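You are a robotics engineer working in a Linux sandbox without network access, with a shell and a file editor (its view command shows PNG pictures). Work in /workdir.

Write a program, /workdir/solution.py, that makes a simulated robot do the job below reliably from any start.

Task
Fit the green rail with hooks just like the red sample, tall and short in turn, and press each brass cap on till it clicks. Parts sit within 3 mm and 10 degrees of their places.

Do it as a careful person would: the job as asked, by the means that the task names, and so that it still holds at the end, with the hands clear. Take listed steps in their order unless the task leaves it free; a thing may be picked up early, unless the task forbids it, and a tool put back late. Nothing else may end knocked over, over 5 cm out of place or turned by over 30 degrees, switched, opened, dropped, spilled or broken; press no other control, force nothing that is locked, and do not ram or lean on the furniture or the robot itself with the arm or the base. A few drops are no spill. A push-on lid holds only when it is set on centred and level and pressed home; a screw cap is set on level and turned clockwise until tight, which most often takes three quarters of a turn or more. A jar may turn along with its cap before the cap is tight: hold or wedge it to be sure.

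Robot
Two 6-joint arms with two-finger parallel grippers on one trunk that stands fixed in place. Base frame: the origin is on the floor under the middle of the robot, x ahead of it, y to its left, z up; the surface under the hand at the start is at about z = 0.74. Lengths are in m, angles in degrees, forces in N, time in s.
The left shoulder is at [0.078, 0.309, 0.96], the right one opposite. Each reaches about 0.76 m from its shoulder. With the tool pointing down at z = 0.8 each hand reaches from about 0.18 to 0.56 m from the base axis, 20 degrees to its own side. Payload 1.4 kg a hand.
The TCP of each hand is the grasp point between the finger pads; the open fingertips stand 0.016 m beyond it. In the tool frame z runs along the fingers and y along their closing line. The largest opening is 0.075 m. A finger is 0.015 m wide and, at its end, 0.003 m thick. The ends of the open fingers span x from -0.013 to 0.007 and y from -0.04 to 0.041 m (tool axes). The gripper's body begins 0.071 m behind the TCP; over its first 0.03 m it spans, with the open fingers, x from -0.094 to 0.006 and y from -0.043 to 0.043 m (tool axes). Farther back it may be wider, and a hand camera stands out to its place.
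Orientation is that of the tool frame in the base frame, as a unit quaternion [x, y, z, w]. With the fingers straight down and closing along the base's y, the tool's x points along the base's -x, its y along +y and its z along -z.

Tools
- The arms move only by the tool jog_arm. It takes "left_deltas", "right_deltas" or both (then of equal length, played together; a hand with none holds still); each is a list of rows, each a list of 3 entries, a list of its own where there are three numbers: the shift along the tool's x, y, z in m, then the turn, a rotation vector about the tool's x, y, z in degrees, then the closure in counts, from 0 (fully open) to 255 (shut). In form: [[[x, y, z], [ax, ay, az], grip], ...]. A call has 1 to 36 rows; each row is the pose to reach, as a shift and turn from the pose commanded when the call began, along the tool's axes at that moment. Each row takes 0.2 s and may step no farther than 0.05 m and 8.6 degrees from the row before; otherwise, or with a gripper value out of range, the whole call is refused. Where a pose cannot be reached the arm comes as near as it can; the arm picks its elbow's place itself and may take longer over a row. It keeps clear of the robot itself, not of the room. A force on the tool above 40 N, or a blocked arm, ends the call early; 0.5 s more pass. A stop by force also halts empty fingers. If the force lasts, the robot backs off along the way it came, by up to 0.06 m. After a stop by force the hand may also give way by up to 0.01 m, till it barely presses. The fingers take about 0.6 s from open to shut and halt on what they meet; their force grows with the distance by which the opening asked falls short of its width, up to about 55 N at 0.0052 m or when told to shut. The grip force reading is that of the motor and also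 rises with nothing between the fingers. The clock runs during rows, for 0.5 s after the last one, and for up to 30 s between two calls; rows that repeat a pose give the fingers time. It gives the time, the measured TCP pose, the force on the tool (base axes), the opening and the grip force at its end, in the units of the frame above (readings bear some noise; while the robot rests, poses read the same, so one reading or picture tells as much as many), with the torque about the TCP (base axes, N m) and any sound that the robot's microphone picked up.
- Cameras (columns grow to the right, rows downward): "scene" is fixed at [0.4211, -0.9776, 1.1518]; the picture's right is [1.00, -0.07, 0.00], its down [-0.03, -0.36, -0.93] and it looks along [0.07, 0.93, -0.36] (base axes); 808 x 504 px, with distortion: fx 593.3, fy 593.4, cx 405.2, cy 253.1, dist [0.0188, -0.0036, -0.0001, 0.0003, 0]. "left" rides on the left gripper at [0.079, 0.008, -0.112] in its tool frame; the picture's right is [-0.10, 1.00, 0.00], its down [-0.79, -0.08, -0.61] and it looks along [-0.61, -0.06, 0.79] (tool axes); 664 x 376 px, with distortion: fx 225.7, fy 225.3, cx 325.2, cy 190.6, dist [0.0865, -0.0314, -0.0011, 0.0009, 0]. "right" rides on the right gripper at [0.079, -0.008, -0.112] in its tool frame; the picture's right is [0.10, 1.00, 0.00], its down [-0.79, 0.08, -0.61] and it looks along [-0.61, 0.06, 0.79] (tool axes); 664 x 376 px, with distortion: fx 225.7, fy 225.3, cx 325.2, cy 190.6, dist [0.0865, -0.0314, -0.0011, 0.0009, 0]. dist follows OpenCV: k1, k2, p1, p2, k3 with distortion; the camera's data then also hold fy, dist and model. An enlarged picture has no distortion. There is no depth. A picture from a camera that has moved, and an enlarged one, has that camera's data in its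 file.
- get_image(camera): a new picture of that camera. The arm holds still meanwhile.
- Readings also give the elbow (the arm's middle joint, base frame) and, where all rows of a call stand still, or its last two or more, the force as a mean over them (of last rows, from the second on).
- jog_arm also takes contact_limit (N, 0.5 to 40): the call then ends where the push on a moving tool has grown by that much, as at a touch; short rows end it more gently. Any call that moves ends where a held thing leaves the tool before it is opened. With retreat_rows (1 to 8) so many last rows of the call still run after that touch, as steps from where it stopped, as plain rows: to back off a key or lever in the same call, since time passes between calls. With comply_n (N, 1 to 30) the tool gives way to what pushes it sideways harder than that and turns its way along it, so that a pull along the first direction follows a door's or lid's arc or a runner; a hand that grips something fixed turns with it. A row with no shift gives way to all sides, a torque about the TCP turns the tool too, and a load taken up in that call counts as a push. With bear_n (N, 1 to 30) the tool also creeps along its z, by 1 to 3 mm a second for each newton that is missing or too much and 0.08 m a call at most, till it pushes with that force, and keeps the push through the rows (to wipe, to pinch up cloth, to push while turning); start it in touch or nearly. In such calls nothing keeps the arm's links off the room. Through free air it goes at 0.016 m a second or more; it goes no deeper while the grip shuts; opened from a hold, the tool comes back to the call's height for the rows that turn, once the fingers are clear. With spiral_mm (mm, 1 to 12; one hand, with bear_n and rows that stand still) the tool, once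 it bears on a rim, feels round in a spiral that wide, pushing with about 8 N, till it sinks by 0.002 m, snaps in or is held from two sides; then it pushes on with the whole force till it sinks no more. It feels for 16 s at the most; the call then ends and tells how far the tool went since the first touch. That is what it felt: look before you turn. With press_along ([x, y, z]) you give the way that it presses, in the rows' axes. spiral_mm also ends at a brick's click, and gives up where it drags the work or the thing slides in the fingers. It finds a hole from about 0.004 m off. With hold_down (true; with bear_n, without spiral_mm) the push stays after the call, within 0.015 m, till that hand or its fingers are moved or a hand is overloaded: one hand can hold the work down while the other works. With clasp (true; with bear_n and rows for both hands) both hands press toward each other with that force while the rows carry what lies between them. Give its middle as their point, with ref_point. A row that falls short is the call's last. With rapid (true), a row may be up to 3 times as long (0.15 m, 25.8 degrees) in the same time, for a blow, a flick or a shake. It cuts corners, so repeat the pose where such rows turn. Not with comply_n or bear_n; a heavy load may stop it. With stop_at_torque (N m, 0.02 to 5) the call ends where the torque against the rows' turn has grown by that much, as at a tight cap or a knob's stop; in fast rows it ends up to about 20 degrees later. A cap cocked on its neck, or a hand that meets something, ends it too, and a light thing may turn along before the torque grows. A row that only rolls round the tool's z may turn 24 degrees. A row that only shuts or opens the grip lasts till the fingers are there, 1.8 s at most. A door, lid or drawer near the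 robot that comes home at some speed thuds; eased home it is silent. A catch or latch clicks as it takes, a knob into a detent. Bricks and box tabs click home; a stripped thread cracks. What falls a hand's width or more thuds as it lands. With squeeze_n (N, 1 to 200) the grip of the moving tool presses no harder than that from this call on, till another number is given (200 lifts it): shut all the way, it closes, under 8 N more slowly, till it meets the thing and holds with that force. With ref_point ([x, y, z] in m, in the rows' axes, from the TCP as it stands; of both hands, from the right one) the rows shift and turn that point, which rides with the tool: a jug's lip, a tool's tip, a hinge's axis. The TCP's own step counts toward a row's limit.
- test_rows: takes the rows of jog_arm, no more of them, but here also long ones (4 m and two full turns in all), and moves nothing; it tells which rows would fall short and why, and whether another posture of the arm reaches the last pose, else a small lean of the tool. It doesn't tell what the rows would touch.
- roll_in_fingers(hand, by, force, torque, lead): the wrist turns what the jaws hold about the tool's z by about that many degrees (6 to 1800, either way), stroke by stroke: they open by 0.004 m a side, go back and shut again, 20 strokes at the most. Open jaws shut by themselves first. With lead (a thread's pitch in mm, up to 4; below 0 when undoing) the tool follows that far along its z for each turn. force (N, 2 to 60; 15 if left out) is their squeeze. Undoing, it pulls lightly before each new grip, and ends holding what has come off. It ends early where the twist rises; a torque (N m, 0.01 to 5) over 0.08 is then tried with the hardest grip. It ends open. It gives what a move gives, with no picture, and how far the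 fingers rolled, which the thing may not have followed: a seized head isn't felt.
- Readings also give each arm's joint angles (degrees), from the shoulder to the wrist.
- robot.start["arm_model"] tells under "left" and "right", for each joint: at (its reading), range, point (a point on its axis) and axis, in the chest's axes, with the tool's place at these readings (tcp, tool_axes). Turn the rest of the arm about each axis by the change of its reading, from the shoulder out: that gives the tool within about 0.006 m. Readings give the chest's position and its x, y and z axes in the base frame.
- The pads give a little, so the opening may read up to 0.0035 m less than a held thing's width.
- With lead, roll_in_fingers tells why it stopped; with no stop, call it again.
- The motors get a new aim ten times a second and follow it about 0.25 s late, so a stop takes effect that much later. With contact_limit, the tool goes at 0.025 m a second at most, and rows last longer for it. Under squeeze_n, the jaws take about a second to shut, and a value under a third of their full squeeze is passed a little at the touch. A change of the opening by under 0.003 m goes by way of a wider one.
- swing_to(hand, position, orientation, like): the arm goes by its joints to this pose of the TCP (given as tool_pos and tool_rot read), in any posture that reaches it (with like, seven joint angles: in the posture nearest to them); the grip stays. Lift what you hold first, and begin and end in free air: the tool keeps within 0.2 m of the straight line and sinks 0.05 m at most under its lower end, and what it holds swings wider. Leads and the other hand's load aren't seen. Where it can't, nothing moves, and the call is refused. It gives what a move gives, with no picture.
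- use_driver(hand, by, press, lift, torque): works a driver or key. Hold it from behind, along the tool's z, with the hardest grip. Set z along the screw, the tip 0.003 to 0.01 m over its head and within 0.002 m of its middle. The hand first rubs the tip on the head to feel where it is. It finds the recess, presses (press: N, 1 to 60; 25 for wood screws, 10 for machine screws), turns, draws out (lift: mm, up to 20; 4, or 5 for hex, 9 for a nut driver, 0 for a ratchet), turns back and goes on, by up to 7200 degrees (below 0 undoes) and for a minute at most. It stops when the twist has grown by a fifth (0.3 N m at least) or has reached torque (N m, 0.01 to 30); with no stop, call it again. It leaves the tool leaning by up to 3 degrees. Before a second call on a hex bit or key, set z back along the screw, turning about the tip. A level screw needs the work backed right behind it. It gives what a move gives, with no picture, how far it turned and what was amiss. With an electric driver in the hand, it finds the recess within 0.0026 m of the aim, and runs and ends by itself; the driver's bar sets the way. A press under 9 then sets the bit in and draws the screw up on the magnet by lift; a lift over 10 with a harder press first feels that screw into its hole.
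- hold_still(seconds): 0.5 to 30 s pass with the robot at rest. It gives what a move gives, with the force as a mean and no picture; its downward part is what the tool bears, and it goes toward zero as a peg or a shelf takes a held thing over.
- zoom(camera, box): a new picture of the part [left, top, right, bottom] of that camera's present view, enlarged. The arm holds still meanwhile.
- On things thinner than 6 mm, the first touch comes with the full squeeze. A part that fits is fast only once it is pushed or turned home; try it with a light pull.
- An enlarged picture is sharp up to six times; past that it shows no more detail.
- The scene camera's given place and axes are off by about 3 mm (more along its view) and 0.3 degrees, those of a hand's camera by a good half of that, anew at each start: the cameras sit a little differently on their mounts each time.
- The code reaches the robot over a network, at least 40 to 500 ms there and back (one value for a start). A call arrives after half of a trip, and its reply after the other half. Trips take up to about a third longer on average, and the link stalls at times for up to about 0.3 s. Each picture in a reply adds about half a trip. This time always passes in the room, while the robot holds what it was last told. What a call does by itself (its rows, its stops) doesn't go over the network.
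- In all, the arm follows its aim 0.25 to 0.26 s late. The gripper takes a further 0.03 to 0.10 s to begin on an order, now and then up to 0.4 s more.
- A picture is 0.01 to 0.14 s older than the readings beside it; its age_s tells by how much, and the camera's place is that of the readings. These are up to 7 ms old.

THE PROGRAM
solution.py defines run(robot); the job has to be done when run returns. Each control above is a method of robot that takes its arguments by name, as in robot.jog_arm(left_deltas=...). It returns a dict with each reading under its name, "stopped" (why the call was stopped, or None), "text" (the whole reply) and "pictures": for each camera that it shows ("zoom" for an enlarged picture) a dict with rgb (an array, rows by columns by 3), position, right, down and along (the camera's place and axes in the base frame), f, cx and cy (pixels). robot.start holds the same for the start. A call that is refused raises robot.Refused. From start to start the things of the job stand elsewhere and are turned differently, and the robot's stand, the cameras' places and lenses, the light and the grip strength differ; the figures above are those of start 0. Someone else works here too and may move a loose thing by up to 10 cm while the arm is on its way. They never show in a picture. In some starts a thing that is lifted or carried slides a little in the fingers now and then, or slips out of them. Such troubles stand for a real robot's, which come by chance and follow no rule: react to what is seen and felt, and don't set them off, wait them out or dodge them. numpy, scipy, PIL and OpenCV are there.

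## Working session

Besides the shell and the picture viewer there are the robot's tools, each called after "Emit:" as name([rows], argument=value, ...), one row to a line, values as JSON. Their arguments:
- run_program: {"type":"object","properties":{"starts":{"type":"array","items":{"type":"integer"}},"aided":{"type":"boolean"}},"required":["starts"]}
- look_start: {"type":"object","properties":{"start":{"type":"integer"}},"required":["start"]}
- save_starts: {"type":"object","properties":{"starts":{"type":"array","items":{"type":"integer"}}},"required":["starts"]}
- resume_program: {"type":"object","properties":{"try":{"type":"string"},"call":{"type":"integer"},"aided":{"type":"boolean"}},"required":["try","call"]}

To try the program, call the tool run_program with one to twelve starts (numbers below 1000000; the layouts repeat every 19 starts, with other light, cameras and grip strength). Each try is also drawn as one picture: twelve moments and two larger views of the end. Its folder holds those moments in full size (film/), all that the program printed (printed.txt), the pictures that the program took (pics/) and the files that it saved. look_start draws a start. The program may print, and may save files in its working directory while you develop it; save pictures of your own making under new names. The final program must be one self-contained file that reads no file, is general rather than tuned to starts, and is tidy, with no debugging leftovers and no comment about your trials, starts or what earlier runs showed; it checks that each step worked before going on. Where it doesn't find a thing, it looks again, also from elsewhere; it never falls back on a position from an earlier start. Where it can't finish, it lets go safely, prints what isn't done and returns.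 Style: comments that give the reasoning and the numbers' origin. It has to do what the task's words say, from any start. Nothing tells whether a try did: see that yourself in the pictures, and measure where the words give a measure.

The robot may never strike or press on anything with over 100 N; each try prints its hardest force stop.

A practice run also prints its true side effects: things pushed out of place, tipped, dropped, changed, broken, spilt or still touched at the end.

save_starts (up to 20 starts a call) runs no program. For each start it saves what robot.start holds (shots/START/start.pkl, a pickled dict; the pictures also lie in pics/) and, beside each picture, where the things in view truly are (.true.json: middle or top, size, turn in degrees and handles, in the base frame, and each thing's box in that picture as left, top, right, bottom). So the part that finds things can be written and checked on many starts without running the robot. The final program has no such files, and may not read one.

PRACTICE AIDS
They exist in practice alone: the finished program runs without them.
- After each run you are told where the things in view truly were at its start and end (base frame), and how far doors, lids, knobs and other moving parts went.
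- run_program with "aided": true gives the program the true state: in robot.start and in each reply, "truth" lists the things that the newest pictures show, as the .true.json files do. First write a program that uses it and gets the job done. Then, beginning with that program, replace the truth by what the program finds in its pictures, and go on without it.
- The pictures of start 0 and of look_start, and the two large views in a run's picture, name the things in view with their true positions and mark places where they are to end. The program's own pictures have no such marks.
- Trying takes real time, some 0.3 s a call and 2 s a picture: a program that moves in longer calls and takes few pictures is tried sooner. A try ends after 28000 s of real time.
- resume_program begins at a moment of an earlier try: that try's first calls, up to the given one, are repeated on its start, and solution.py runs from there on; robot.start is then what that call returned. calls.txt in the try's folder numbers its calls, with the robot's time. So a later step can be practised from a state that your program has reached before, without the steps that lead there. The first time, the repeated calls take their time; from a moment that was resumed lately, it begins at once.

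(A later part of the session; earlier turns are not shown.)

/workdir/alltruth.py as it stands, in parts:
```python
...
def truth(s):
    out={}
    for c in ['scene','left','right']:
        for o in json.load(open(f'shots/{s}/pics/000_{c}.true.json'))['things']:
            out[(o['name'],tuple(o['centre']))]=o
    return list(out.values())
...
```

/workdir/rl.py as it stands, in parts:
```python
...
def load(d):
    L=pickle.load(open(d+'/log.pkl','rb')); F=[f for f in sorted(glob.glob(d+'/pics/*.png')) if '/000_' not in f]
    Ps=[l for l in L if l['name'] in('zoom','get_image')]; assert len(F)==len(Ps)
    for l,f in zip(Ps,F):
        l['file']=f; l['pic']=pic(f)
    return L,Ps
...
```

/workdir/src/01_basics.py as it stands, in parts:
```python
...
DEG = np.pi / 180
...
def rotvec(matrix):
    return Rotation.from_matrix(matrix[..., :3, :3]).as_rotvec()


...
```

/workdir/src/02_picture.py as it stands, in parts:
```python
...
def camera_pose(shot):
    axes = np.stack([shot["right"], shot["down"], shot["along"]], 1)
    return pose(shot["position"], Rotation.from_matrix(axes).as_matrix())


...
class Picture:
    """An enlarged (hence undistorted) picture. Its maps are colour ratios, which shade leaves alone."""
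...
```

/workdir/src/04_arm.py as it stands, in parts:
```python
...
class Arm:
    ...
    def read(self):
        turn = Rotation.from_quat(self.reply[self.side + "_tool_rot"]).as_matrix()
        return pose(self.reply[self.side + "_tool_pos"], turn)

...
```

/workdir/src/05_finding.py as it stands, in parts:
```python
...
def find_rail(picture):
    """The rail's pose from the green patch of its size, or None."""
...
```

```bash
cd /workdir && cat src/05_finding.py src/07_job.py exp/debug.py exp/e4.py dev.py ed.py
```

```text
# ---------------------------------------------------------------- finding things

# The ways in which a part can rest on a flat surface, as turns from the way it stands on the rail.
HOOK_RESTS = {"upright": np.eye(3), "back": rot(-Y * 90 * DEG), "left side": rot(X * 90 * DEG),
              "right side": rot(-X * 90 * DEG)}
RESTS = {CAP: {"upright": np.eye(3), "rim": rot(Y * 90 * DEG), "dome": rot(Y * 180 * DEG)},
         TALL: {**HOOK_RESTS, "ends": rot(Y * 122 * DEG)}, SHORT: {**HOOK_RESTS, "ends": rot(Y * 139 * DEG)}}

# How far a pose may be off before a fit (x, y, z, then the turns about them).
RESTING = np.r_[10 * MM, 10 * MM, 1.0 * MM, 0.5 * DEG, 0.5 * DEG, 20 * DEG]
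LEANING = np.r_[10 * MM, 10 * MM, 4 * MM, np.full(3, 20 * DEG)]
SEEN_BEFORE = np.r_[np.full(3, 1.5 * MM), np.full(3, 0.5 * DEG)]


def find_rail(picture):
    """The rail's pose from the green patch of its size, or None."""
    outlines, _ = cv2.findContours((picture.green > 0.22).astype(np.uint8), cv2.RETR_LIST, cv2.CHAIN_APPROX_NONE)
    for outline in sorted(outlines, key=cv2.contourArea, reverse=True)[:12]:
        plan = picture.at_height(outline[:, 0], RAIL_Z - 2 * MM)[:, :2].astype(np.float32)
        middle, (a, b), angle = cv2.minAreaRect(plan)
        if 0.365 < max(a, b) < 0.45 and 0.045 < min(a, b) < 0.08 and cv2.contourArea(plan) > 0.65 * a * b:
            heading = (angle + (90 if a > b else 0) + 90) % 180 - 90
            return pose([*middle, 0], rot(Z * heading * DEG))
    return None


class Part:
    def __init__(self, shape, frame, rest, pictures):
        self.shape, self.pose, self.pictures = shape, frame, pictures
        self.rest = rest                     # a key of RESTS, or "leaning"

    @property
    def centre(self):
        return apply(self.pose, self.shape.centre)

    @property
    def points(self):
        return apply(self.pose, self.shape.points)


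def set_on(picture, shape, turns, pixel, level):
    """Poses with the given turns that touch a level surface and have their middle at a pixel."""
    lowest = ((shape.points - shape.centre) @ np.swapaxes(turns, -1, -2))[..., 2].min(-1) - shape.radius
    return pose(picture.at_height(pixel, level - lowest) - turns @ shape.centre, turns)


def levels_at(picture, rail, pixel):
    """The surfaces that a thing at a pixel may stand on: more than one near the board's edge."""
    near = picture.at_height(pixel, BOARD_Z + 5 * MM) + np.array([0 * X, X, -X, Y, -Y]) * 0.02
    return [level for level in np.unique(ground(rail, near)) if level not in (FRAME_Z, STAND_Z)] or [TABLE_Z]


def hook_guesses(picture, rail, steel, box, leaning):
    """The likeliest few poses of a hook within a box of the steel map, by trying them all coarsely."""
    pixel = box[:2] + box[2:] / 2
    scale = picture.project(picture.at_height(pixel, BOARD_Z + 0.01))[1]
    wide = cv2.GaussianBlur(np.sqrt(steel), (0, 0), 1.3 * MM * scale)
    span = np.maximum(box[2:] / 2 - 18 * MM * scale, 0) + (8 if leaning else 12) * MM * scale
    shifts = np.array(list(product(*(np.arange(-s, s, max(2 * MM * scale, s / 12)) for s in span))))
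    pixel = np.average(np.argwhere(steel)[:, ::-1], axis=0, weights=steel[steel > 0])
    levels, guesses = levels_at(picture, rail, pixel), []
    for shape in (TALL, SHORT):
        if leaning:
            groups = {"leaning": Rotation.random(2500, random_state=0).as_matrix()}
        else:
            groups = {name: rot(np.outer(np.arange(0, 360, 8) * DEG, Z)) @ turn for name, turn in RESTS[shape].items()}
        for rest, turns in groups.items():
            pixels = picture.project(apply(set_on(picture, shape, turns, pixel, levels[0]), shape.points[::3]))[0]
            pixels = pixels.astype(np.float32)
            # Points that fall together in the picture share one vote.
            votes = 1 / (np.linalg.norm(pixels[:, None] - pixels[:, :, None], axis=3) < 2.4 * MM * scale).sum(2)
            scores = np.array([dot(picture.sample(wide, pixels + shift) - 0.22, votes) for shift in shifts])
            for i in np.argsort(-scores.max(0))[:6 if leaning else 1]:
                guesses.append((scores[:, i].max(), shape, rest, turns[i], pixel + shifts[scores[:, i].argmax()]))
    guesses.sort(key=lambda guess: -guess[0])
    return [(shape, rest, set_on(picture, shape, turn, at, level))
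            for _, shape, rest, turn, at in guesses[:10 if leaning else 4] for level in levels]


def cap_guesses(picture, rail, pixel, leaning):
    headings = rot(np.outer(np.arange(0, 360, 60) * DEG, Z))
    if leaning:
        turns = [("leaning", heading @ rot(Y * tilt * DEG)) for heading in headings for tilt in (40, 140)]
    else:
        turns = [(rest, RESTS[CAP][rest]) for rest in ("upright", "dome")]
        turns += [("rim", heading @ RESTS[CAP]["rim"]) for heading in headings]
    return [(CAP, rest, set_on(picture, CAP, turn, pixel, level))
            for rest, turn in turns for level in levels_at(picture, rail, pixel)]


def hole_evidence(picture, frame):
    """-0.5 to 0.5: whether a cap's hole shows its sharp rim where this pose has it; 0 if it faces away."""
    if unit(frame[:3, 3] - picture.camera[:3, 3]) @ frame[:3, 2] < 0.3:
        return 0.0
    points = apply(frame, CAP.circle * (CAP.hole_radius - 0.5 * MM))
    normals = picture.normals(points, np.cross(Z, CAP.circle) @ frame[:3, :3].T)
    count = int(0.9 * MM * picture.scale) + 2
    light = picture.profiles(picture.light, points, normals, np.arange(-count, count + 1) / picture.scale)
    sharpness = np.median(abs(np.diff(light, 2, axis=1)).max(1))
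    return np.clip((sharpness - 0.03) / 0.05, 0, 1) - 0.5


def evidence(picture, shape, frame, free):
    """How well a pose explains a picture, about 1 at best. free: the pixels that no other part takes."""
    if shape is CAP:
        return shape.match(picture, frame) + 0.4 * hole_evidence(picture, frame)
    scale = picture.project(apply(frame, shape.centre))[1]
    steel = picture.steel[shape.cover(picture, frame, 0.0) & free & (picture.clear > 0)]
    # A short hook shows about 280 square millimetres of wire.
    return (np.sqrt(steel) - 0.4).sum() / scale ** 2 / (0.6 * 280 * MM ** 2)


def best_fit(guesses, pictures, free, rail):
    """Fit the guesses to the newest picture (the first); earlier ones help to choose among the best."""
    fits = []
    for shape, rest, frame in guesses:
        frame = refine(shape, pictures[:1], frame, LEANING if rest == "leaning" else RESTING, (5, 4, 3, 2, 1.5, 1, 1))
        points = apply(frame, shape.points)
        gap = abs((points[:, 2] - shape.radius - ground(rail, points, -2 * MM)).min())
        # Parts neither float nor sink, and most stand upright.
        doubt = max(gap - 3 * MM, 0) / (40 * MM) + {"upright": 0.0, "leaning": 0.07}.get(rest, 0.03)
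        fits.append([evidence(pictures[0], shape, frame, free), doubt, Part(shape, frame, rest, pictures)])
    fits = sorted(fits, key=lambda fit: fit[1] - fit[0])[:6]
    for fit in fits:
        shape, frame = fit[2].shape, fit[2].pose
        earlier = [evidence(old, shape, refine(shape, [old], frame, SEEN_BEFORE), True) for old in pictures[1:]]
        fit[0] = np.average([fit[0]] + earlier, weights=[picture.scale for picture in pictures])
    score, doubt, part = max(fits, key=lambda fit: fit[0] - fit[1])
    return score - doubt, part


class Table:
    """What is known of the parts: those still loose, and those on the rail."""

    def __init__(self, rail):
        self.rail, self.loose, self.fitted = rail, [], []

    def obstacles(self, but=None):
        return [part for part in self.loose + self.fitted if part is not but]

    def in_play(self, place):
        """Whether a loose part may be there: on the table, and not at the sample."""
        return place[0] > STAND_X and abs(place[1]) < 0.85 and apply(inv(self.rail), place)[0] < SAMPLE_X

    def observe(self, picture):
        """Bring the list of loose parts up to date for all that a picture shows well."""
        free = np.ones(picture.clear.shape, bool)
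        for part in self.fitted:
            if picture.shows(part.points).any():
                free &= ~part.shape.cover(picture, part.pose, 2.5 * MM)
        studs = np.ones(free.shape, np.uint8)
        for pixel, scale in zip(*picture.project(apply(self.rail, STUDS - Z * 2 * MM))):
            cv2.circle(studs, (int(pixel[0]), int(pixel[1])), int(5 * MM * scale), 0, -1)
        found = self.find_caps(picture, free)
        found += self.find_hooks(picture, free & (studs > 0))
        for old in list(self.loose):
            again = any((new.shape is CAP) == (old.shape is CAP) and np.linalg.norm(new.centre - old.centre) < 0.015
                        for new in found)
            if again or (self.well_seen(picture, old.points, 0.97) and not self.trace_of(picture, old)):
                self.loose.remove(old)
        self.loose += found

    @staticmethod
    def well_seen(picture, points, share):
        """In view, from no flatter than 17 degrees, and with the wire over two pixels wide."""
        sight = points.mean(0) - picture.camera[:3, 3]
        sharp = picture.f / np.linalg.norm(sight) > 0.9 / MM
        return sharp and unit(sight)[2] < -0.3 and picture.shows(points).mean() >= share

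    @staticmethod
    def trace_of(picture, part):
        """Whether its metal, or brass that hides it, is still where it was."""
        layer = picture.brass if part.shape is CAP else np.maximum(picture.steel, picture.brass)
        return layer[part.shape.cover(picture, part.pose, MM)].mean() > (0.45 if part.shape is CAP else 0.3)

    def identify(self, picture, free, place, is_cap, guesses):
        """The part that best explains a patch. guesses(leaning) gives the poses to start from."""
        known = [part for part in self.loose if (part.shape is CAP) == is_cap
                 and np.linalg.norm(np.cross(part.centre - place, unit(place - picture.camera[:3, 3]))) < 0.02]
        known.sort(key=lambda part: np.linalg.norm(part.centre - place))
        starts = [(part.shape, part.rest, part.pose) for part in known] + guesses(False)
        # If it has moved, the earlier pictures mislead: then the new one must do alone.
        for earlier in [part.pictures[:2] for part in known[:1] if part.pictures] + [[]]:
            score, part = best_fit(starts, [picture] + earlier, free, self.rail)
            if part.shape.match(picture, part.pose) < (0.8 if is_cap else 0.9) or part.rest != "upright":
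                other = best_fit(guesses(True), [picture] + earlier, free, self.rail)
                part = other[1] if other[0] > score else part
            if part.shape.match(picture, part.pose) > (0.3 if is_cap else 0.62):
                return part
        return None

    def find_caps(self, picture, free):
        mask = ((picture.brass > 0.45) & free & (picture.clear > 0)).astype(np.uint8)
        cv2.drawContours(mask, cv2.findContours(mask, cv2.RETR_EXTERNAL, cv2.CHAIN_APPROX_NONE)[0], -1, 1, -1)
        found = []
        for _ in range(12):
            depth = cv2.distanceTransform(np.pad(mask, 1), cv2.DIST_L2, 5)[1:-1, 1:-1]
            _, radius, _, pixel = cv2.minMaxLoc(depth)
            if radius < 4:
                break
            place = picture.at_height(pixel, BOARD_Z + 4 * MM)
            cv2.circle(mask, pixel, int(radius * 1.2), 0, -1)
            # The thickest place of a cap's patch is 7 to 11 mm from its edge, less if a highlight cuts in.
            if radius < 4.5 * MM * picture.project(place)[1] or not self.in_play(place):
                continue
            if not self.well_seen(picture, place + CAP.points - CAP.centre, 0.8):
                continue
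            part = self.identify(picture, free, place, True, lambda leaning: cap_guesses(picture, self.rail, pixel, leaning))
            if part and all(np.linalg.norm(part.centre - other.centre) > 12 * MM for other in found):
                found.append(part)
                cover = CAP.cover(picture, part.pose, 0.7 * MM)
                mask[cover], free[cover] = 0, False
        return found

    def find_hooks(self, picture, free):
        found, left = [], free.copy()
        gap = np.ones((int(5 * MM * picture.scale) + 1,) * 2, np.uint8)     # joins a hook's pieces
        for _ in range(10):
            steel = picture.steel * left
            strong = cv2.medianBlur(((steel > 0.6) & (picture.colour < 0.3)).astype(np.uint8), 3)
            count, labels, boxes, middles = cv2.connectedComponentsWithStats(cv2.dilate(strong, gap))
            places = picture.at_height(np.nan_to_num(middles), BOARD_Z + 6 * MM)
            areas = np.bincount(labels[strong > 0], minlength=count) / picture.project(places)[1] ** 2
            areas *= [self.in_play(place) and self.well_seen(picture, place[None], 0.0) for place in places]
            best = areas.argmax()
            if areas[best] < 50 * MM ** 2:
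                break
            patch = cv2.dilate((labels == best).astype(np.uint8), gap, iterations=14) * steel
            part = self.identify(picture, free, places[best], False,
                                 lambda leaning: hook_guesses(picture, self.rail, patch, boxes[best, :4], leaning))
            cover = part.shape.cover(picture, part.pose, 1.2 * MM) if part else None
            if part and self.well_seen(picture, part.points, 0.8) and evidence(picture, part.shape, part.pose, free) > 0.3:
                found.append(part)
                free, left = free & ~cover, left & ~cover
            else:
                left &= labels != best
        return found


# ---------------------------------------------------------------- the job

CRUISE_Z = 0.875                             # TCP height at which an empty hand clears a tall hook on the rail
SIGHT = np.array([-np.sin(17 * DEG), 0, np.cos(17 * DEG)])    # middle of the view that the fingers leave free


def viewpoints(arm, point, distance, headings, leans=(-10, 0, 10, 20, 30, 40), sides=(0,)):
    """Reachable poses from which the arm's camera has a point in its free view. Angles in degrees,
    the headings counted from the way that the arm stretches toward the point."""
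    out = np.arctan2(*(point - arm.linkage.base)[1::-1])
    turns = np.array([rot(Z * out) @ rot(-Y * lean * DEG) @ rot(X * side * DEG) @ pointing_down(heading * DEG)
                      for heading, lean, side in product(headings, leans, sides)])
    tools = pose(point - turns @ (arm.mount[:3, 3] + SIGHT * distance), turns)
    lowest = apply(tools, [arm.mount[:3, 3], [-0.094, 0, -0.05], [0, 0, 0]])[..., 2].min(1)
    in_front = apply(tools, arm.mount[:3, 3])[:, 0] > STAND_X + 0.02
    return tools[(arm.linkage.room(tools) > 14 * DEG) & (lowest > 0.845) & in_front]


class Job:
    def __init__(self, robot):
        self.robot = robot
        self.arms = [Arm(robot, "left"), Arm(robot, "right")]
        self.rail = self.table = None
        self.busy = None
        self.bare = list(range(5))

    def park(self, arm):
        """Fold the arm away on its own side."""
        heading = arm.sign * 35 * DEG
        place = arm.linkage.base * [1, 1, 0] + rot(Z * heading) @ [0.26, 0, 0.97]
        arm.set_opening(MAX_OPENING)
        arm.travel(pose(place, pointing_down(heading)), 0.93)

    def use(self, arm):
        """Only one arm is over the table at a time."""
        if self.busy not in (None, arm):
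            self.park(self.busy)
        self.busy = arm

    def locate_rail(self):
        shot = self.robot.zoom(camera="scene", box=zoom_box(self.robot.start["pictures"]["scene"], Z, 1.1))["pictures"]["zoom"]
        rail = find_rail(Picture(shot, camera_pose(shot), np.ones(3, np.float32), 1.0))
        for y, arm in product((0.05, 0.25), self.arms):
            if rail is None:
                point = np.array([0.47, arm.sign * y, RAIL_Z])
                self.use(arm)
                arm.travel(viewpoints(arm, point, 0.38, [arm.sign * 25], (15, 25, 35))[0], CRUISE_Z)
                rail = find_rail(arm.look(point, 1.1))
        if rail is None:
            raise Failed("the green rail is not to be seen")
        self.rail, self.table = rail, Table(rail)

    def calibrate(self, arm):
        """Look at the rail from postures that differ as much as possible."""
        self.use(arm)
        middle = apply(self.rail, [0, arm.sign * 0.06, RAIL_Z])
        square = (rotvec(self.rail)[2] - np.arctan2(*(middle - arm.linkage.base)[1::-1])) / DEG
        first = viewpoints(arm, middle, 0.36, [square], (15, 25, 35, 45))[0]
        offsets = []
        for shift in (0.06, 0.03, 0.0):
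            arm.travel(twisted(first, np.r_[0, 0, 0, first[:3, 1] * -shift * 3], first[:3, 3]), CRUISE_Z)
            offsets.append(arm.measure_mount())
        log("mount", arm.side, [None if o is None else (o * 1000).round(2) for o in offsets])
        offsets = [offset for offset in offsets if offset is not None]
        if offsets:
            arm.mount = shifted(arm.mount, np.median(offsets, axis=0))
        arm.gains = white_balance(arm.look(middle, 3).shot["rgb"])
        views = [(first, middle)]
        choices = [(tool, point) for point in apply(self.rail, STUDS) for distance in (0.24, 0.31)
                   for tool in viewpoints(arm, point, distance, (-90, -45, 0, 45, 90), sides=(-25, 0, 25))]
        postures = arm.linkage.angles(np.array([first] + [tool for tool, _ in choices])) * [2, 1, 1, 1, 2, 0.7]
        gaps = np.linalg.norm(postures[1:] - postures[0], axis=1)
        for _ in range(8):
            views.append(choices[gaps.argmax()])
            gaps = np.minimum(gaps, np.linalg.norm(postures[1:] - postures[1 + gaps.argmax()], axis=1))
        pictures = []
        for tool, point in views:
            arm.travel(tool, CRUISE_Z)
            pictures.append(arm.look(point, 1.5 if pictures else 1.2))
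            ok = arm.calibration.learn(pictures[-1], self.rail, self.bare, (40, 40, 25, 12, 6, 3, 2, 2))
            log("cal", ok)
        # Early views were matched from far off. Start afresh with each picture already nearly in place.
        rough = arm.calibration.errors
        arm.calibration.forget()
        good = 0
        for picture in pictures:
            arm.calibration.travelled(0.3)
            good += arm.calibration.learn(picture, self.rail, self.bare, (6, 3, 2, 2), rough)
        log("calibrated", good, arm.calibration.errors / arm.calibration.SPREAD)
        if good < 5:
            raise Failed(f"the {arm.side} arm could not be calibrated on the rail")

    def survey(self, arm, xs=(0.35, 0.5, 0.65), ys=(0.12, 0.38), heading=0):
        self.use(arm)
        for i, y in enumerate(ys):
            for x in xs[::-1 if i % 2 else 1]:
                point = np.array([x, arm.sign * y, BOARD_Z])
                square = -np.arctan2(*(point - arm.linkage.base)[1::-1]) / DEG
                tools = viewpoints(arm, point, 0.3, [square + heading], (15, 5, 25, -5, 35, 45))
                if len(tools):
                    arm.travel(tools[0], CRUISE_Z)
                    self.table.observe(arm.look(point, 1.9))


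import pickle,time,traceback
np.set_printoptions(linewidth=200,suppress=True,precision=2)
_f=open('dbg.txt','w'); _S=dict(n=0,t=0,pics=[],truth=None,k=0)
def log(*a): print(f"[{_S['n']} {_S['t']:.0f}s]",*a,file=_f,flush=True)
class Spy:
    def __init__(s,r): s.r=r; s.start=r.start; s.Refused=r.Refused
    def __getattr__(s,name):
        def f(**k):
            r=getattr(s.r,name)(**k); _S['n']+=1; _S['t']=r.get('time_s',_S['t'])
            if name in('zoom','get_image'): _S['k']+=1; _S['truth']=r.get('truth')
            odd=[l for l in r['text'].split('\n') if name=='jog_arm' and not l.startswith(('time_s','left_','right_','chest','left joints allow','right joints allow'))]
            if odd or r['stopped']: log('  !!',r['stopped'],[o for o in odd if not r['stopped'] or r['stopped'] not in o])
            return r
        return f
_look=Arm.look
def _look2(s,*a,**k):
    p=_look(s,*a,**k); p.k=_S['k']; p.truth=_S['truth']; p.info=dict(k=p.k,n=_S['n'],side=s.side,gains=s.gains,opening=s.opening,truth=p.truth,scale=p.scale,read=p.read,mount=p.mount,draw=[]); _S['pics'].append(p); return p
Arm.look=_look2
_obs=Table.observe
def _obs2(s,p,*a,**k):
    p.info['before']=[(q.shape.name,q.pose,q.rest,[x.k for x in q.pictures]) for q in s.loose]; p.info['fitted']=[(q.shape.name,q.pose) for q in s.fitted]; p.info['rail']=s.rail
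    t=time.process_time(); r=_obs(s,p,*a,**k); new=[q for q in s.loose if q.pictures and q.pictures[0] is p]
    p.info['draw']+=[(q.shape.name,q.pose) for q in new]
    log(f'  pic{p.k} {time.process_time()-t:.1f}s',len(s.loose),'|',' ; '.join(f"{q.shape.name[:5]} {q.rest} {(q.centre*1000).round().astype(int)} {q.shape.match(p,q.pose):.2f}" for q in new)); return r
Table.observe=_obs2
def _save(): pickle.dump([dict(p.info,camera=p.camera) for p in _S['pics']],open('pics.pkl','wb')); log('cpu',time.process_time())
_run=run
def run(robot):
    try: _run(Spy(robot))
    except Exception: log(traceback.format_exc()); raise
    finally: _save()
def run(robot):
    job=Job(robot)
    for a in job.arms: job.park(a)
    job.locate_rail(); log(job.rail[:3,3]*1000,rotvec(job.rail)/DEG)
    for a in job.arms: job.calibrate(a); job.survey(a)
    for q in job.table.loose: log('MAP',q.shape.name,q.rest,q.centre*1000)
    for c in sorted([q.centre for q in job.table.loose],key=lambda c:c[1]):
        a=job.arms[0 if c[1]>0 else 1]; job.use(a)
        for hd in (-35,35):
            T=viewpoints(a,c,0.235,[hd],(15,5,25,-5,35))
            if len(T): a.travel(T[0],CRUISE_Z); job.table.observe(a.look(c,3.6))
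            else: log('no view',c)
    for q in job.table.loose: log('MAP',q.shape.name,q.rest,q.centre*1000)
import sys,glob; sys.path.insert(0,'/workdir')
for f in sorted(glob.glob('/workdir/src/0*.py')): exec(compile(open(f).read(),f,'exec'))
import rl,mont,pickle,time,json
np.set_printoptions(linewidth=200,suppress=True,precision=2)
class Fake: pass
def rep(f,a,b,n=1):
    import glob
    f=glob.glob('/workdir/src/'+f+'*')[0]; s=open(f).read(); assert s.count(a)>=1,('missing',f,a); assert n==0 or s.count(a)==n,('many',s.count(a),a); open(f,'w').write(s.replace(a,b))
def between(f,a,b,new):
    import glob
    f=glob.glob('/workdir/src/'+f+'*')[0]; s=open(f).read(); assert s.count(a)==1,(s.count(a),a); i=s.index(a); j=s.index(b,i+len(a)) if b else len(s); open(f,'w').write(s[:i]+new+s[j:])
```

View /workdir/start0/pics/000_scene.png

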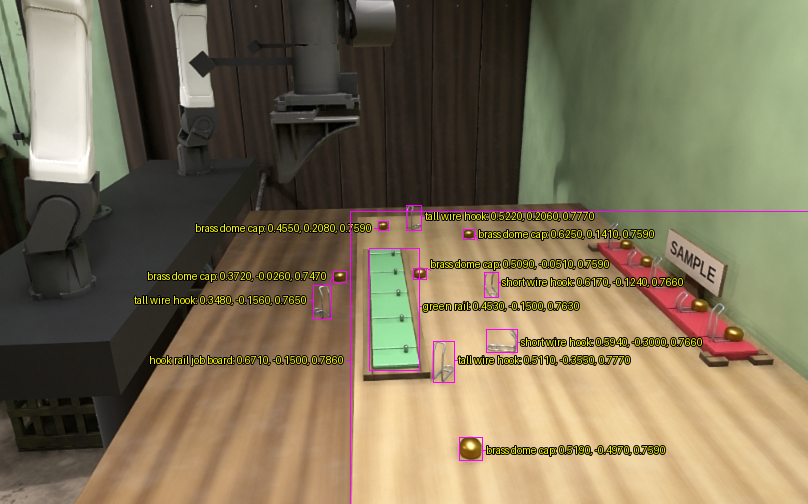

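```bash
cd /workdir && cat alltruth.py rl.py mont.py; ls runs runs/007_start18; cat runs/007_start18/dbg.txt | cut -c1-260; python3 -c "
from alltruth import truth
import json
for t in (truth(0).values() if isinstance(truth(0),dict) else truth(0)): print(t)
"
```

```text
import json,pickle,sys
def truth(s):
    out={}
    for c in ['scene','left','right']:
        for o in json.load(open(f'shots/{s}/pics/000_{c}.true.json'))['things']:
            out[(o['name'],tuple(o['centre']))]=o
    return list(out.values())
if __name__=='__main__':
  for s in map(int,sys.argv[1:]):
    t=truth(s)
    d=pickle.load(open(f'shots/{s}/start.pkl','rb'))
    print(s,len(t),'cam',d['pictures']['scene']['position'],'rail',[o['centre'][:2] for o in t if o['name']=='green rail'],[(o['name'][:5],o['centre'],o['tilt'],o['foot_top_z']) for o in t if o['tilt']], set(o['name'] for o in t)-{'tall wire hook','short wire hook','brass dome cap','green rail','hook rail job board'})
import pickle,glob,json,cv2,numpy as np
def load(d):
    L=pickle.load(open(d+'/log.pkl','rb')); F=[f for f in sorted(glob.glob(d+'/pics/*.png')) if '/000_' not in f]
    Ps=[l for l in L if l['name'] in('zoom','get_image')]; assert len(F)==len(Ps)
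    for l,f in zip(Ps,F):
        l['file']=f; l['pic']=pic(f)
    return L,Ps
def pic(f):
    c={k:(np.array(v) if isinstance(v,list) else v) for k,v in json.load(open(f[:-4]+'.json')).items()}; c['rgb']=cv2.imread(f)[:,:,::-1].copy(); return c
import sys,cv2,numpy as np,os
def mont(files,cols,out,w=None):
    ims=[]
    for f in files:
        im=cv2.imread(f) if isinstance(f,str) else f
        if not ims:
            W=w or im.shape[1]; H=int(im.shape[0]*W/im.shape[1])
        s=min(W/im.shape[1],H/im.shape[0])
        im=cv2.resize(im,None,fx=s,fy=s,interpolation=cv2.INTER_AREA if s<1 else cv2.INTER_CUBIC)[:H,:W]
        c=np.zeros((H,W,3),np.uint8); c[:im.shape[0],:im.shape[1]]=im
        if isinstance(f,str): cv2.putText(c,os.path.basename(f)[:-4],(5,18),0,0.55,(0,255,255),1)
        ims.append(c)
    while len(ims)%cols: ims.append(ims[0]*0)
    cv2.imwrite(out,np.vstack([np.hstack(ims[i:i+cols]) for i in range(0,len(ims),cols)]))
if __name__=='__main__':
    mont(sys.argv[3:],int(sys.argv[1]),'/workdir/pics/m.png',int(sys.argv[2]) or None)
runs:
002_start0
004_start0
005_start16
006_start0
006_start1
006_start11
006_start6
007_start18

runs/007_start18:
calls.txt
dbg.txt
film
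film.png
pics
pics.pkl
printed.txt
solution.py
[8 18s] [450.97 -41.03   0.  ] [ 0.    0.   -2.66]
[15 29s] mount left [array([-1.16,  0.32,  1.15]), array([-1.15,  0.32,  1.14]), array([-1.15,  0.32,  1.14])]
[18 30s] cal True
[20 34s] cal True
[22 37s] cal True
[25 45s] cal True
[28 53s] cal True
[30 57s] cal True
[33 65s] cal True
[35 68s] cal True
[37 72s] cal True
[37 72s] calibrated 9 [-4.24  0.55 -0.44  1.26  1.23  0.68  1.08  0.28  1.39  0.71  2.8   2.27  0.32 -0.36  0.1   0.47 -0.5  -0.94  0.07 -0.83  0.09 -0.14 -0.16 -0.18  0.04  0.11]
[39 75s]   pic17 1.4s 2 | cap upright [484 305 758] 0.86 ; tall  right side [374 289 747] 0.99
[41 78s]   pic18 1.0s 6 | cap upright [ 558 -130  758] 0.74 ; cap upright [ 634 -151  759] 0.68 ; short upright [591 307 760] 0.97 ; tall  upright [560  49 768] 0.72
[43 81s]   pic19 1.1s 5 | 
[45 85s]   pic20 0.6s 5 | short upright [589 311 760] 0.99
[47 88s]   pic21 0.2s 5 | cap upright [484 310 758] 0.86 ; short upright [590 311 759] 0.94
[49 90s]   pic22 0.9s 5 | cap upright [486 309 757] 0.90 ; tall  right side [373 291 747] 0.94
[56 99s] mount right [array([ 2.13, -1.99, -3.41]), array([ 2.13, -1.99, -3.41]), array([ 2.12, -1.99, -3.41])]
[59 101s] cal True
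[61 105s] cal True
[63 109s] cal True
[65 112s] cal True
[68 120s] cal True
[71 130s] cal True
[74 138s] cal True
[76 142s] cal True
[78 146s] cal True
[78 146s] calibrated 9 [-2.64  0.04  0.59 -0.16 -0.54 -0.46  1.35  0.42  0.81  1.07 -0.93  3.    0.55  0.13 -0.13  0.26  0.18 -1.51 -1.04  0.31  0.56 -0.14 -0.14 -0.17 -0.35 -0.19]
[80 150s]   pic36 0.9s 8 | cap dome [ 342 -284  746] 0.58 ; cap upright [ 502 -337  758] 0.89 ; tall  leaning [ 363 -297  759] 0.96
[82 153s]   pic37 0.2s 9 | cap upright [ 560 -130  758] 0.88 ; cap upright [ 637 -153  758] 0.81 ; tall  upright [560  49 768] 0.97
[84 155s]   pic38 0.7s 9 | cap upright [ 560 -131  757] 0.92 ; cap upright [ 638 -153  757] 0.85
[86 158s]   pic39 0.0s 9 | 
[88 161s]   pic40 0.2s 9 | cap upright [ 501 -337  758] 0.94 ; cap upright [ 638 -155  757] 0.83 ; cap upright [ 560 -131  757] 0.97
[90 163s]   pic41 1.9s 10 | cap upright [ 503 -338  757] 0.78 ; cap dome [ 342 -286  746] 0.69 ; tall  leaning [ 365 -300  756] 0.98 ; short upright [ 386 -350  760] 0.90
[90 163s] MAP short hook upright [590.3  311.14 759.42]
[90 163s] MAP cap upright [485.83 309.05 757.21]
[90 163s] MAP tall hook right side [373.47 291.44 747.18]
[90 163s] MAP tall hook upright [560.33  48.58 768.07]
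[90 163s] MAP cap upright [ 638.16 -154.62  756.72]
[90 163s] MAP cap upright [ 559.72 -131.07  757.32]
[90 163s] MAP cap upright [ 502.77 -338.05  757.42]
[90 163s] MAP cap dome [ 342.18 -286.37  745.8 ]
[90 163s] MAP tall hook leaning [ 364.64 -300.01  755.98]
[90 163s] MAP short hook upright [ 385.62 -349.98  759.95]
[92 167s]   pic42 0.9s 10 | short upright [ 385 -349  760] 0.97
[94 172s]   pic43 1.3s 10 | cap dome [ 341 -284  745] 0.83 ; tall  leaning [ 364 -298  756] 1.00 ; short upright [ 384 -348  761] 1.00
[96 176s]   pic44 0.1s 10 | cap upright [ 501 -337  757] 0.98
[98 180s]   pic45 0.1s 10 | cap upright [ 501 -335  757] 0.99
[100 183s]   pic46 1.2s 10 | cap upright [ 343 -284  747] 0.85 ; tall  leaning [ 362 -298  759] 0.95 ; short upright [ 385 -349  761] 0.94
[102 188s]   pic47 1.4s 10 | cap dome [ 342 -285  745] 0.79 ; tall  leaning [ 364 -299  757] 1.00 ; short upright [ 385 -349  761] 0.98
[104 192s]   pic48 1.1s 10 | cap upright [ 344 -285  747] 0.87 ; tall  leaning [ 361 -298  760] 0.98
[106 197s]   pic49 1.3s 10 | cap upright [ 344 -283  747] 0.92 ; tall  leaning [ 363 -298  757] 1.00
[108 201s]   pic50 0.1s 10 | cap upright [ 638 -151  755] 0.93
[110 205s]   pic51 0.2s 10 | cap upright [ 639 -151  754] 0.99 ; cap upright [ 559 -129  757] 0.98
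[112 208s]   pic52 0.1s 10 | cap upright [ 561 -131  756] 0.97
[114 212s]   pic53 0.2s 10 | cap upright [ 560 -129  755] 0.98 ; cap upright [ 640 -151  753] 0.98
[117 221s]   pic54 0.8s 10 | tall  upright [560  53 769] 0.79
[119 225s]   pic55 0.2s 10 | tall  upright [560  51 768] 0.92
[121 228s]   pic56 1.2s 10 | cap upright [487 309 757] 0.94 ; tall  right side [374 291 748] 0.99
[123 233s]   pic57 1.2s 10 | tall  right side [374 292 749] 1.00
[125 237s]   pic58 0.2s 10 | cap upright [484 309 757] 0.96
[127 241s]   pic59 0.1s 10 | cap upright [484 311 757] 0.98
[129 244s]   pic60 0.2s 10 | short upright [590 310 759] 1.00
[131 248s]   pic61 0.2s 10 | short upright [591 311 759] 1.00
[131 248s] MAP cap upright [ 501.11 -335.31  756.56]
[131 248s] MAP short hook upright [ 385.28 -348.71  760.62]
[131 248s] MAP cap upright [ 343.55 -283.5   746.84]
[131 248s] MAP tall hook leaning [ 363.12 -298.41  757.11]
[131 248s] MAP cap upright [ 560.01 -128.98  755.39]
[131 248s] MAP cap upright [ 639.74 -151.31  753.4 ]
[131 248s] MAP tall hook upright [559.93  51.25 768.49]
[131 248s] MAP tall hook right side [373.54 291.66 748.66]
[131 248s] MAP cap upright [484.15 310.57 756.87]
[131 248s] MAP short hook upright [590.98 311.38 759.08]
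[131 248s] cpu 24.613045643
{'name': 'tall wire hook', 'centre': [0.348, -0.156, 0.765], 'size': [0.014, 0.039, 0.051], 'yaw': 30.0, 'tilt': 0, 'foot_top_z': [0.74, 0.791], 'box': [360, 94, 387, 122]}
{'name': 'short wire hook', 'centre': [0.594, -0.3, 0.766], 'size': [0.014, 0.039, 0.029], 'yaw': 76.0, 'tilt': 0, 'foot_top_z': [0.752, 0.781], 'box': [276, 208, 287, 228]}
{'name': 'tall wire hook', 'centre': [0.511, -0.355, 0.777], 'size': [0.014, 0.039, 0.051], 'yaw': -32.0, 'tilt': 0, 'foot_top_z': [0.752, 0.803]}
{'name': 'short wire hook', 'centre': [0.617, -0.124, 0.766], 'size': [0.014, 0.039, 0.029], 'yaw': -176.0, 'tilt': 0, 'foot_top_z': [0.752, 0.781], 'box': [352, 226, 372, 240]}
{'name': 'tall wire hook', 'centre': [0.522, 0.206, 0.777], 'size': [0.014, 0.039, 0.051], 'yaw': -43.0, 'tilt': 0, 'foot_top_z': [0.752, 0.803], 'box': [533, 204, 562, 227]}
{'name': 'brass dome cap', 'centre': [0.372, -0.026, 0.747], 'size': [0.022, 0.022, 0.014], 'yaw': -95.0, 'tilt': 0, 'foot_top_z': [0.74, 0.754], 'box': [443, 117, 462, 134]}
{'name': 'brass dome cap', 'centre': [0.455, 0.208, 0.759], 'size': [0.022, 0.022, 0.014], 'yaw': -177.0, 'tilt': 0, 'foot_top_z': [0.752, 0.766], 'box': [557, 178, 578, 191]}
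{'name': 'brass dome cap', 'centre': [0.625, 0.141, 0.759], 'size': [0.022, 0.022, 0.014], 'yaw': -8.0, 'tilt': 0, 'foot_top_z': [0.752, 0.766], 'box': [472, 238, 486, 248]}
{'name': 'brass dome cap', 'centre': [0.509, -0.051, 0.759], 'size': [0.022, 0.022, 0.014], 'yaw': -120.0, 'tilt': 0, 'foot_top_z': [0.752, 0.766]}
{'name': 'brass dome cap', 'centre': [0.519, -0.497, 0.759], 'size': [0.022, 0.022, 0.014], 'yaw': 110.0, 'tilt': 0, 'foot_top_z': [0.752, 0.766], 'box': [165, 172, 181, 185]}
{'name': 'green rail', 'centre': [0.453, -0.15, 0.763], 'size': [0.4, 0.056, 0.021], 'yaw': -90.0, 'tilt': 0, 'foot_top_z': [0.752, 0.773], 'box': [248, 141, 489, 192]}
{'name': 'hook rail job board', 'centre': [0.671, -0.15, 0.786], 'size': [0.88, 0.54, 0.092], 'yaw': -90.0, 'tilt': 0, 'foot_top_z': [0.74, 0.832], 'box': [84, 105, 635, 312]}
```

```bash
cd /workdir && head -12 runs/007_start18/calls.txt | cut -c1-200; ls runs/007_start18/pics | head -12; cat > /tmp/a.py <<'E'
exec(open('/workdir/dev.py').read())
from alltruth import truth
for s in range(38):
    d=pickle.load(open(f'shots/{s}/start.pkl','rb')); sh=d['pictures']['scene']
    t=[o['centre'] for o in truth(s) if o['name']=='green rail'][0]
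    out=[]
    for g in (np.ones(3,np.float32),):
        r=find_rail(Picture(sh,camera_pose(sh),g,1.0))
        out.append(None if r is None else (((r[:2,3]-t[:2])*1000).round(),(rotvec(r)[2]/DEG).round(1)))
    print(s,out)
E
python3 /tmp/a.py
```

```text
1 3.1 s jog_arm
2 6.6 s jog_arm
3 6.7 s zoom
4 10.4 s jog_arm
5 10.6 s zoom
6 14.4 s jog_arm
7 18.0 s jog_arm
8 18.2 s zoom
9 21.9 s jog_arm
10 25.7 s jog_arm
11 25.8 s zoom
12 27.2 s jog_arm
000_left.json
000_left.png
000_right.json
000_right.png
000_scene.json
000_scene.png
004_zoom.json
004_zoom.png
006_zoom.json
006_zoom.png
010_zoom.json
010_zoom.png
0 [(array([ 4., -4.]), np.float64(-0.3))]
1 [(array([  7., -10.]), np.float64(0.1))]
2 [(array([-1.,  0.]), np.float64(0.2))]
3 [(array([ 7., 10.]), np.float64(-0.3))]
4 [(array([-3.,  1.]), np.float64(0.2))]
5 [(array([-2., -4.]), np.float64(-0.1))]
6 [(array([-3., -6.]), np.float64(-0.2))]Traceback (most recent call last):
  File "/tmp/a.py", line 5, in <module>
    t=[o['centre'] for o in truth(s) if o['name']=='green rail'][0]
      ~~~~~~~~~~~~~~~~~~~~~~~~~~~~~~~~~~~~~~~~~~~~~~~~~~~~~~~~~~^^^
IndexError: list index out of range
```

```bash
cd /workdir && python3 mont.py 2 700 runs/007_start18/pics/004_zoom.png runs/007_start18/pics/006_zoom.png runs/007_start18/pics/010_zoom.png shots/7/pics/000_scene.png; python3 -c "
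from alltruth import truth
for s in (7,26): print([ (o['name'],o['centre']) for o in truth(s)])
"; sed -i "s/    t=\[o\['centre'\] for o in truth(s) if o\['name'\]=='green rail'\]\[0\]/    t=[o['centre'] for o in truth(s)+truth((s+19)%38) if o['name']=='green rail'][0]/" /tmp/a.py; python3 /tmp/a.py
```

```text
[('tall wire hook', [0.573, 0.103, 0.777]), ('short wire hook', [0.503, -0.263, 0.766]), ('tall wire hook', [0.498, -0.177, 0.777]), ('short wire hook', [0.43, 0.364, 0.766]), ('tall wire hook', [0.514, 0.216, 0.777]), ('brass dome cap', [0.615, 0.156, 0.759]), ('brass dome cap', [0.385, 0.029, 0.747]), ('brass dome cap', [0.583, 0.262, 0.759]), ('brass dome cap', [0.588, -0.277, 0.759]), ('brass dome cap', [0.618, -0.015, 0.759])]
[('tall wire hook', [0.573, 0.103, 0.777]), ('short wire hook', [0.503, -0.263, 0.766]), ('tall wire hook', [0.498, -0.177, 0.777]), ('short wire hook', [0.43, 0.364, 0.766]), ('tall wire hook', [0.514, 0.216, 0.777]), ('brass dome cap', [0.615, 0.156, 0.759]), ('brass dome cap', [0.385, 0.029, 0.747]), ('brass dome cap', [0.583, 0.262, 0.759]), ('brass dome cap', [0.588, -0.277, 0.759]), ('brass dome cap', [0.618, -0.015, 0.759])]
0 [(array([ 4., -4.]), np.float64(-0.3))]
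1 [(array([  7., -10.]), np.float64(0.1))]
2 [(array([-1.,  0.]), np.float64(0.2))]
3 [(array([ 7., 10.]), np.float64(-0.3))]
4 [(array([-3.,  1.]), np.float64(0.2))]
5 [(array([-2., -4.]), np.float64(-0.1))]
6 [(array([-3., -6.]), np.float64(-0.2))]Traceback (most recent call last):
  File "/tmp/a.py", line 5, in <module>
    t=[o['centre'] for o in truth(s)+truth((s+19)%38) if o['name']=='green rail'][0]
      ~~~~~~~~~~~~~~~~~~~~~~~~~~~~~~~~~~~~~~~~~~~~~~~~~~~~~~~~~~~~~~~~~~~~~~~~~~~^^^
IndexError: list index out of range
```

View /workdir/pics/m.png

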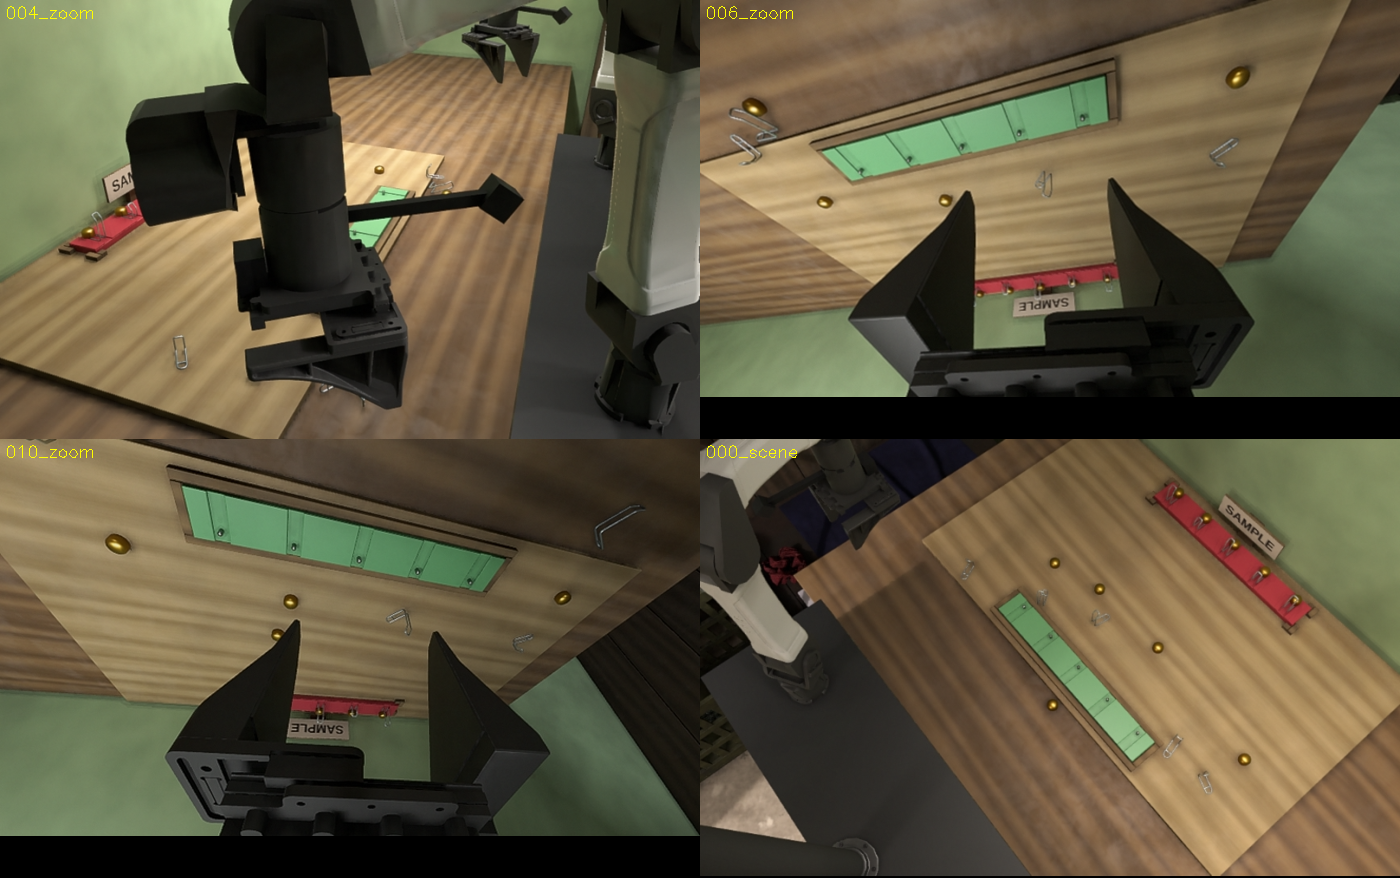

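```bash
cd /workdir && cat > /tmp/a.py <<'E'
exec(open('/workdir/dev.py').read())
from alltruth import truth
for s in range(38):
    d=pickle.load(open(f'shots/{s}/start.pkl','rb')); sh=d['pictures']['scene']
    t=([o['centre'] for o in truth(s) if o['name']=='green rail']+[[0,0]])[0]
    r=find_rail(Picture(sh,camera_pose(sh),np.ones(3,np.float32),1.0))
    print(s,np.round(sh['position'],2),None if r is None else (((r[:2,3]-t[:2])*1000).round(),float((rotvec(r)[2]/DEG).round(1))), np.round(d['left_tool_pos'],2),np.round(d['right_tool_pos'],2), np.round(d['chest position'],3))
E
python3 /tmp/a.py
```

```text
0 [ 0.42 -0.98  1.15] (array([ 4., -4.]), -0.3) [0.28 0.44 0.99] [ 0.32 -0.23  0.99] [0.   0.   0.96]
1 [0.13 0.76 1.24] (array([  7., -10.]), 0.1) [0.31 0.13 0.97] [ 0.26 -0.45  1.01] [-0.   -0.    0.96]
2 [0.13 0.74 1.24] (array([-1.,  0.]), 0.2) [0.27 0.04 0.99] [ 0.21 -0.51  1.01] [0.   0.   0.96]
3 [ 0.1  -0.76  1.23] (array([ 7., 10.]), -0.3) [0.29 0.42 0.97] [ 0.32 -0.23  1.01] [-0.   -0.    0.96]
4 [ 0.05 -0.82  1.11] (array([-3.,  1.]), 0.2) [0.32 0.11 0.99] [ 0.31 -0.12  0.99] [-0.    0.    0.96]
5 [ 0.39 -0.9   1.28] (array([-2., -4.]), -0.1) [0.31 0.12 0.99] [ 0.26 -0.46  1.01] [-0.   -0.    0.96]
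6 [0.36 0.85 1.08] (array([-3., -6.]), -0.2) [0.32 0.09 0.97] [ 0.29 -0.17  1.  ] [ 0.   -0.    0.96]
7 [ 0.18 -0.22  1.82] (array([456.,  54.]), 0.1) [0.26 0.46 0.97] [ 0.26 -0.47  0.97] [-0.    0.    0.96]
8 [ 0.32 -0.91  1.19] (array([ 2., -3.]), 0.0) [0.37 0.2  0.97] [ 0.32 -0.1   0.97] [ 0.   -0.    0.96]
9 [ 0.42 -0.87  1.26] (array([1., 7.]), 0.2) [0.26 0.07 0.99] [ 0.3  -0.14  1.01] [-0.    0.    0.96]
10 [ 0.3  -0.84  1.13] (array([-2., -7.]), -0.0) [0.24 0.49 0.97] [ 0.32 -0.11  0.97] [-0.    0.    0.96]
11 [-0.05  0.67  1.2 ] (array([4., 0.]), 0.2) [0.3  0.15 1.03] [ 0.28 -0.44  0.99] [-0.   -0.    0.96]
12 [ 0.37 -0.84  1.26] (array([ 1., -3.]), -0.2) [0.31 0.12 0.99] [ 0.31 -0.13  0.99] [-0.    0.    0.96]
13 [ 0.07 -1.13  1.19] (array([-2.,  5.]), 0.1) [0.27 0.45 0.97] [ 0.31 -0.13  0.97] [-0.   -0.    0.96]
14 [0.35 0.92 1.31] (array([4., 7.]), 0.1) [0.24 0.48 0.99] [ 0.26 -0.09  1.03] [-0.   -0.    0.96]
15 [ 0.13 -0.75  1.11] (array([ 2., -9.]), -0.1) [0.28 0.44 0.97] [ 0.35 -0.19  0.97] [0.   0.   0.96]
16 [ 0.42 -0.85  1.17] (array([ 2., -8.]), -0.1) [0.26 0.47 0.97] [ 0.3  -0.15  0.97] [-0.    0.    0.96]
17 [ 0.02 -0.81  1.09] (array([-3.,  0.]), 0.3) [0.29 0.42 1.01] [ 0.35 -0.25  0.99] [-0.    0.    0.96]
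18 [0.18 0.76 1.27] (array([ -1., -10.]), -0.3) [0.3  0.14 1.02] [ 0.32 -0.1   0.99] [-0.   -0.    0.96]
19 [0.14 0.64 1.22] (array([-2., 14.]), 0.0) [0.26 0.07 0.99] [ 0.34 -0.21  0.99] [ 0.   -0.    0.96]
20 [ 0.33 -0.82  1.27] (array([0., 1.]), -0.3) [0.3  0.14 0.99] [ 0.32 -0.1   0.97] [0.   0.   0.96]
21 [-0.01 -1.26  1.24] (array([513., -89.]), -0.6) [0.29 0.41 0.99] [ 0.21 -0.51  0.99] [0.   0.   0.96]
22 [-0.    0.76  1.11] (array([-7.,  9.]), -0.3) [0.29 0.42 1.01] [ 0.32 -0.23  0.97] [-0.    0.    0.96]
23 [0.06 0.76 1.23] (array([-4., -3.]), 0.1) [0.26 0.07 0.99] [ 0.29 -0.16  0.99] [-0.   -0.    0.96]
24 [0.18 0.7  1.25] (array([ 3., -1.]), -0.1) [0.3  0.14 1.01] [ 0.26 -0.46  1.01] [ 0.   -0.    0.96]
25 [-0.08 -0.66  1.12] (array([1., 7.]), -0.2) [0.32 0.09 0.97] [ 0.29 -0.16  1.02] [-0.   -0.    0.96]
26 [ 0.37 -0.93  1.21] (array([453.,  36.]), -0.1) [0.26 0.46 0.97] [ 0.26 -0.47  0.99] [ 0.   -0.    0.96]
27 [ 0.24 -0.93  1.07] (array([ -6., -13.]), 0.2) [0.32 0.23 0.97] [ 0.28 -0.43  1.  ] [-0.    0.    0.96]
28 [ 0.26 -0.85  1.24] (array([ 2., -4.]), -0.1) [0.31 0.12 0.99] [ 0.3  -0.14  0.99] [ 0.   -0.    0.96]
29 [0.35 0.96 1.2 ] (array([454., -33.]), -0.1) [0.24 0.49 1.02] [ 0.28 -0.43  0.97] [-0.    0.    0.96]
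30 [0.24 0.8  1.32] (array([1., 0.]), -0.0) [0.3  0.15 1.01] [ 0.28 -0.43  0.99] [-0.   -0.    0.96]
31 [0.1  0.76 1.19] (array([-4.,  7.]), -0.2) [0.32 0.1  0.99] [ 0.31 -0.11  0.99] [-0.   -0.    0.96]
32 [-0.15 -1.    1.33] (array([-5., -7.]), 0.0) [0.3  0.14 0.97] [ 0.3  -0.15  0.97] [-0.    0.    0.96]
33 [-0.01  0.84  1.09] (array([7., 2.]), -0.3) [0.24 0.48 0.99] [ 0.27 -0.07  0.99] [-0.   -0.    0.96]
34 [ 0.04 -0.73  1.16] (array([4., 6.]), -0.3) [0.31 0.11 0.97] [ 0.35 -0.19  0.97] [-0.   -0.    0.96]
35 [-0.06 -0.79  1.09] (array([-6., -4.]), 0.3) [0.29 0.16 1.01] [ 0.25 -0.1   1.01] [ 0.   -0.    0.96]
36 [-0.03 -0.86  1.08] (array([-10., -19.]), 0.4) [0.26 0.07 0.99] [ 0.22 -0.5   0.99] [0.   0.   0.96]
37 [0.03 0.73 1.18] (array([-3.,  9.]), -0.3) [0.29 0.16 0.99] [ 0.3  -0.15  0.99] [-0.    0.    0.96]
```

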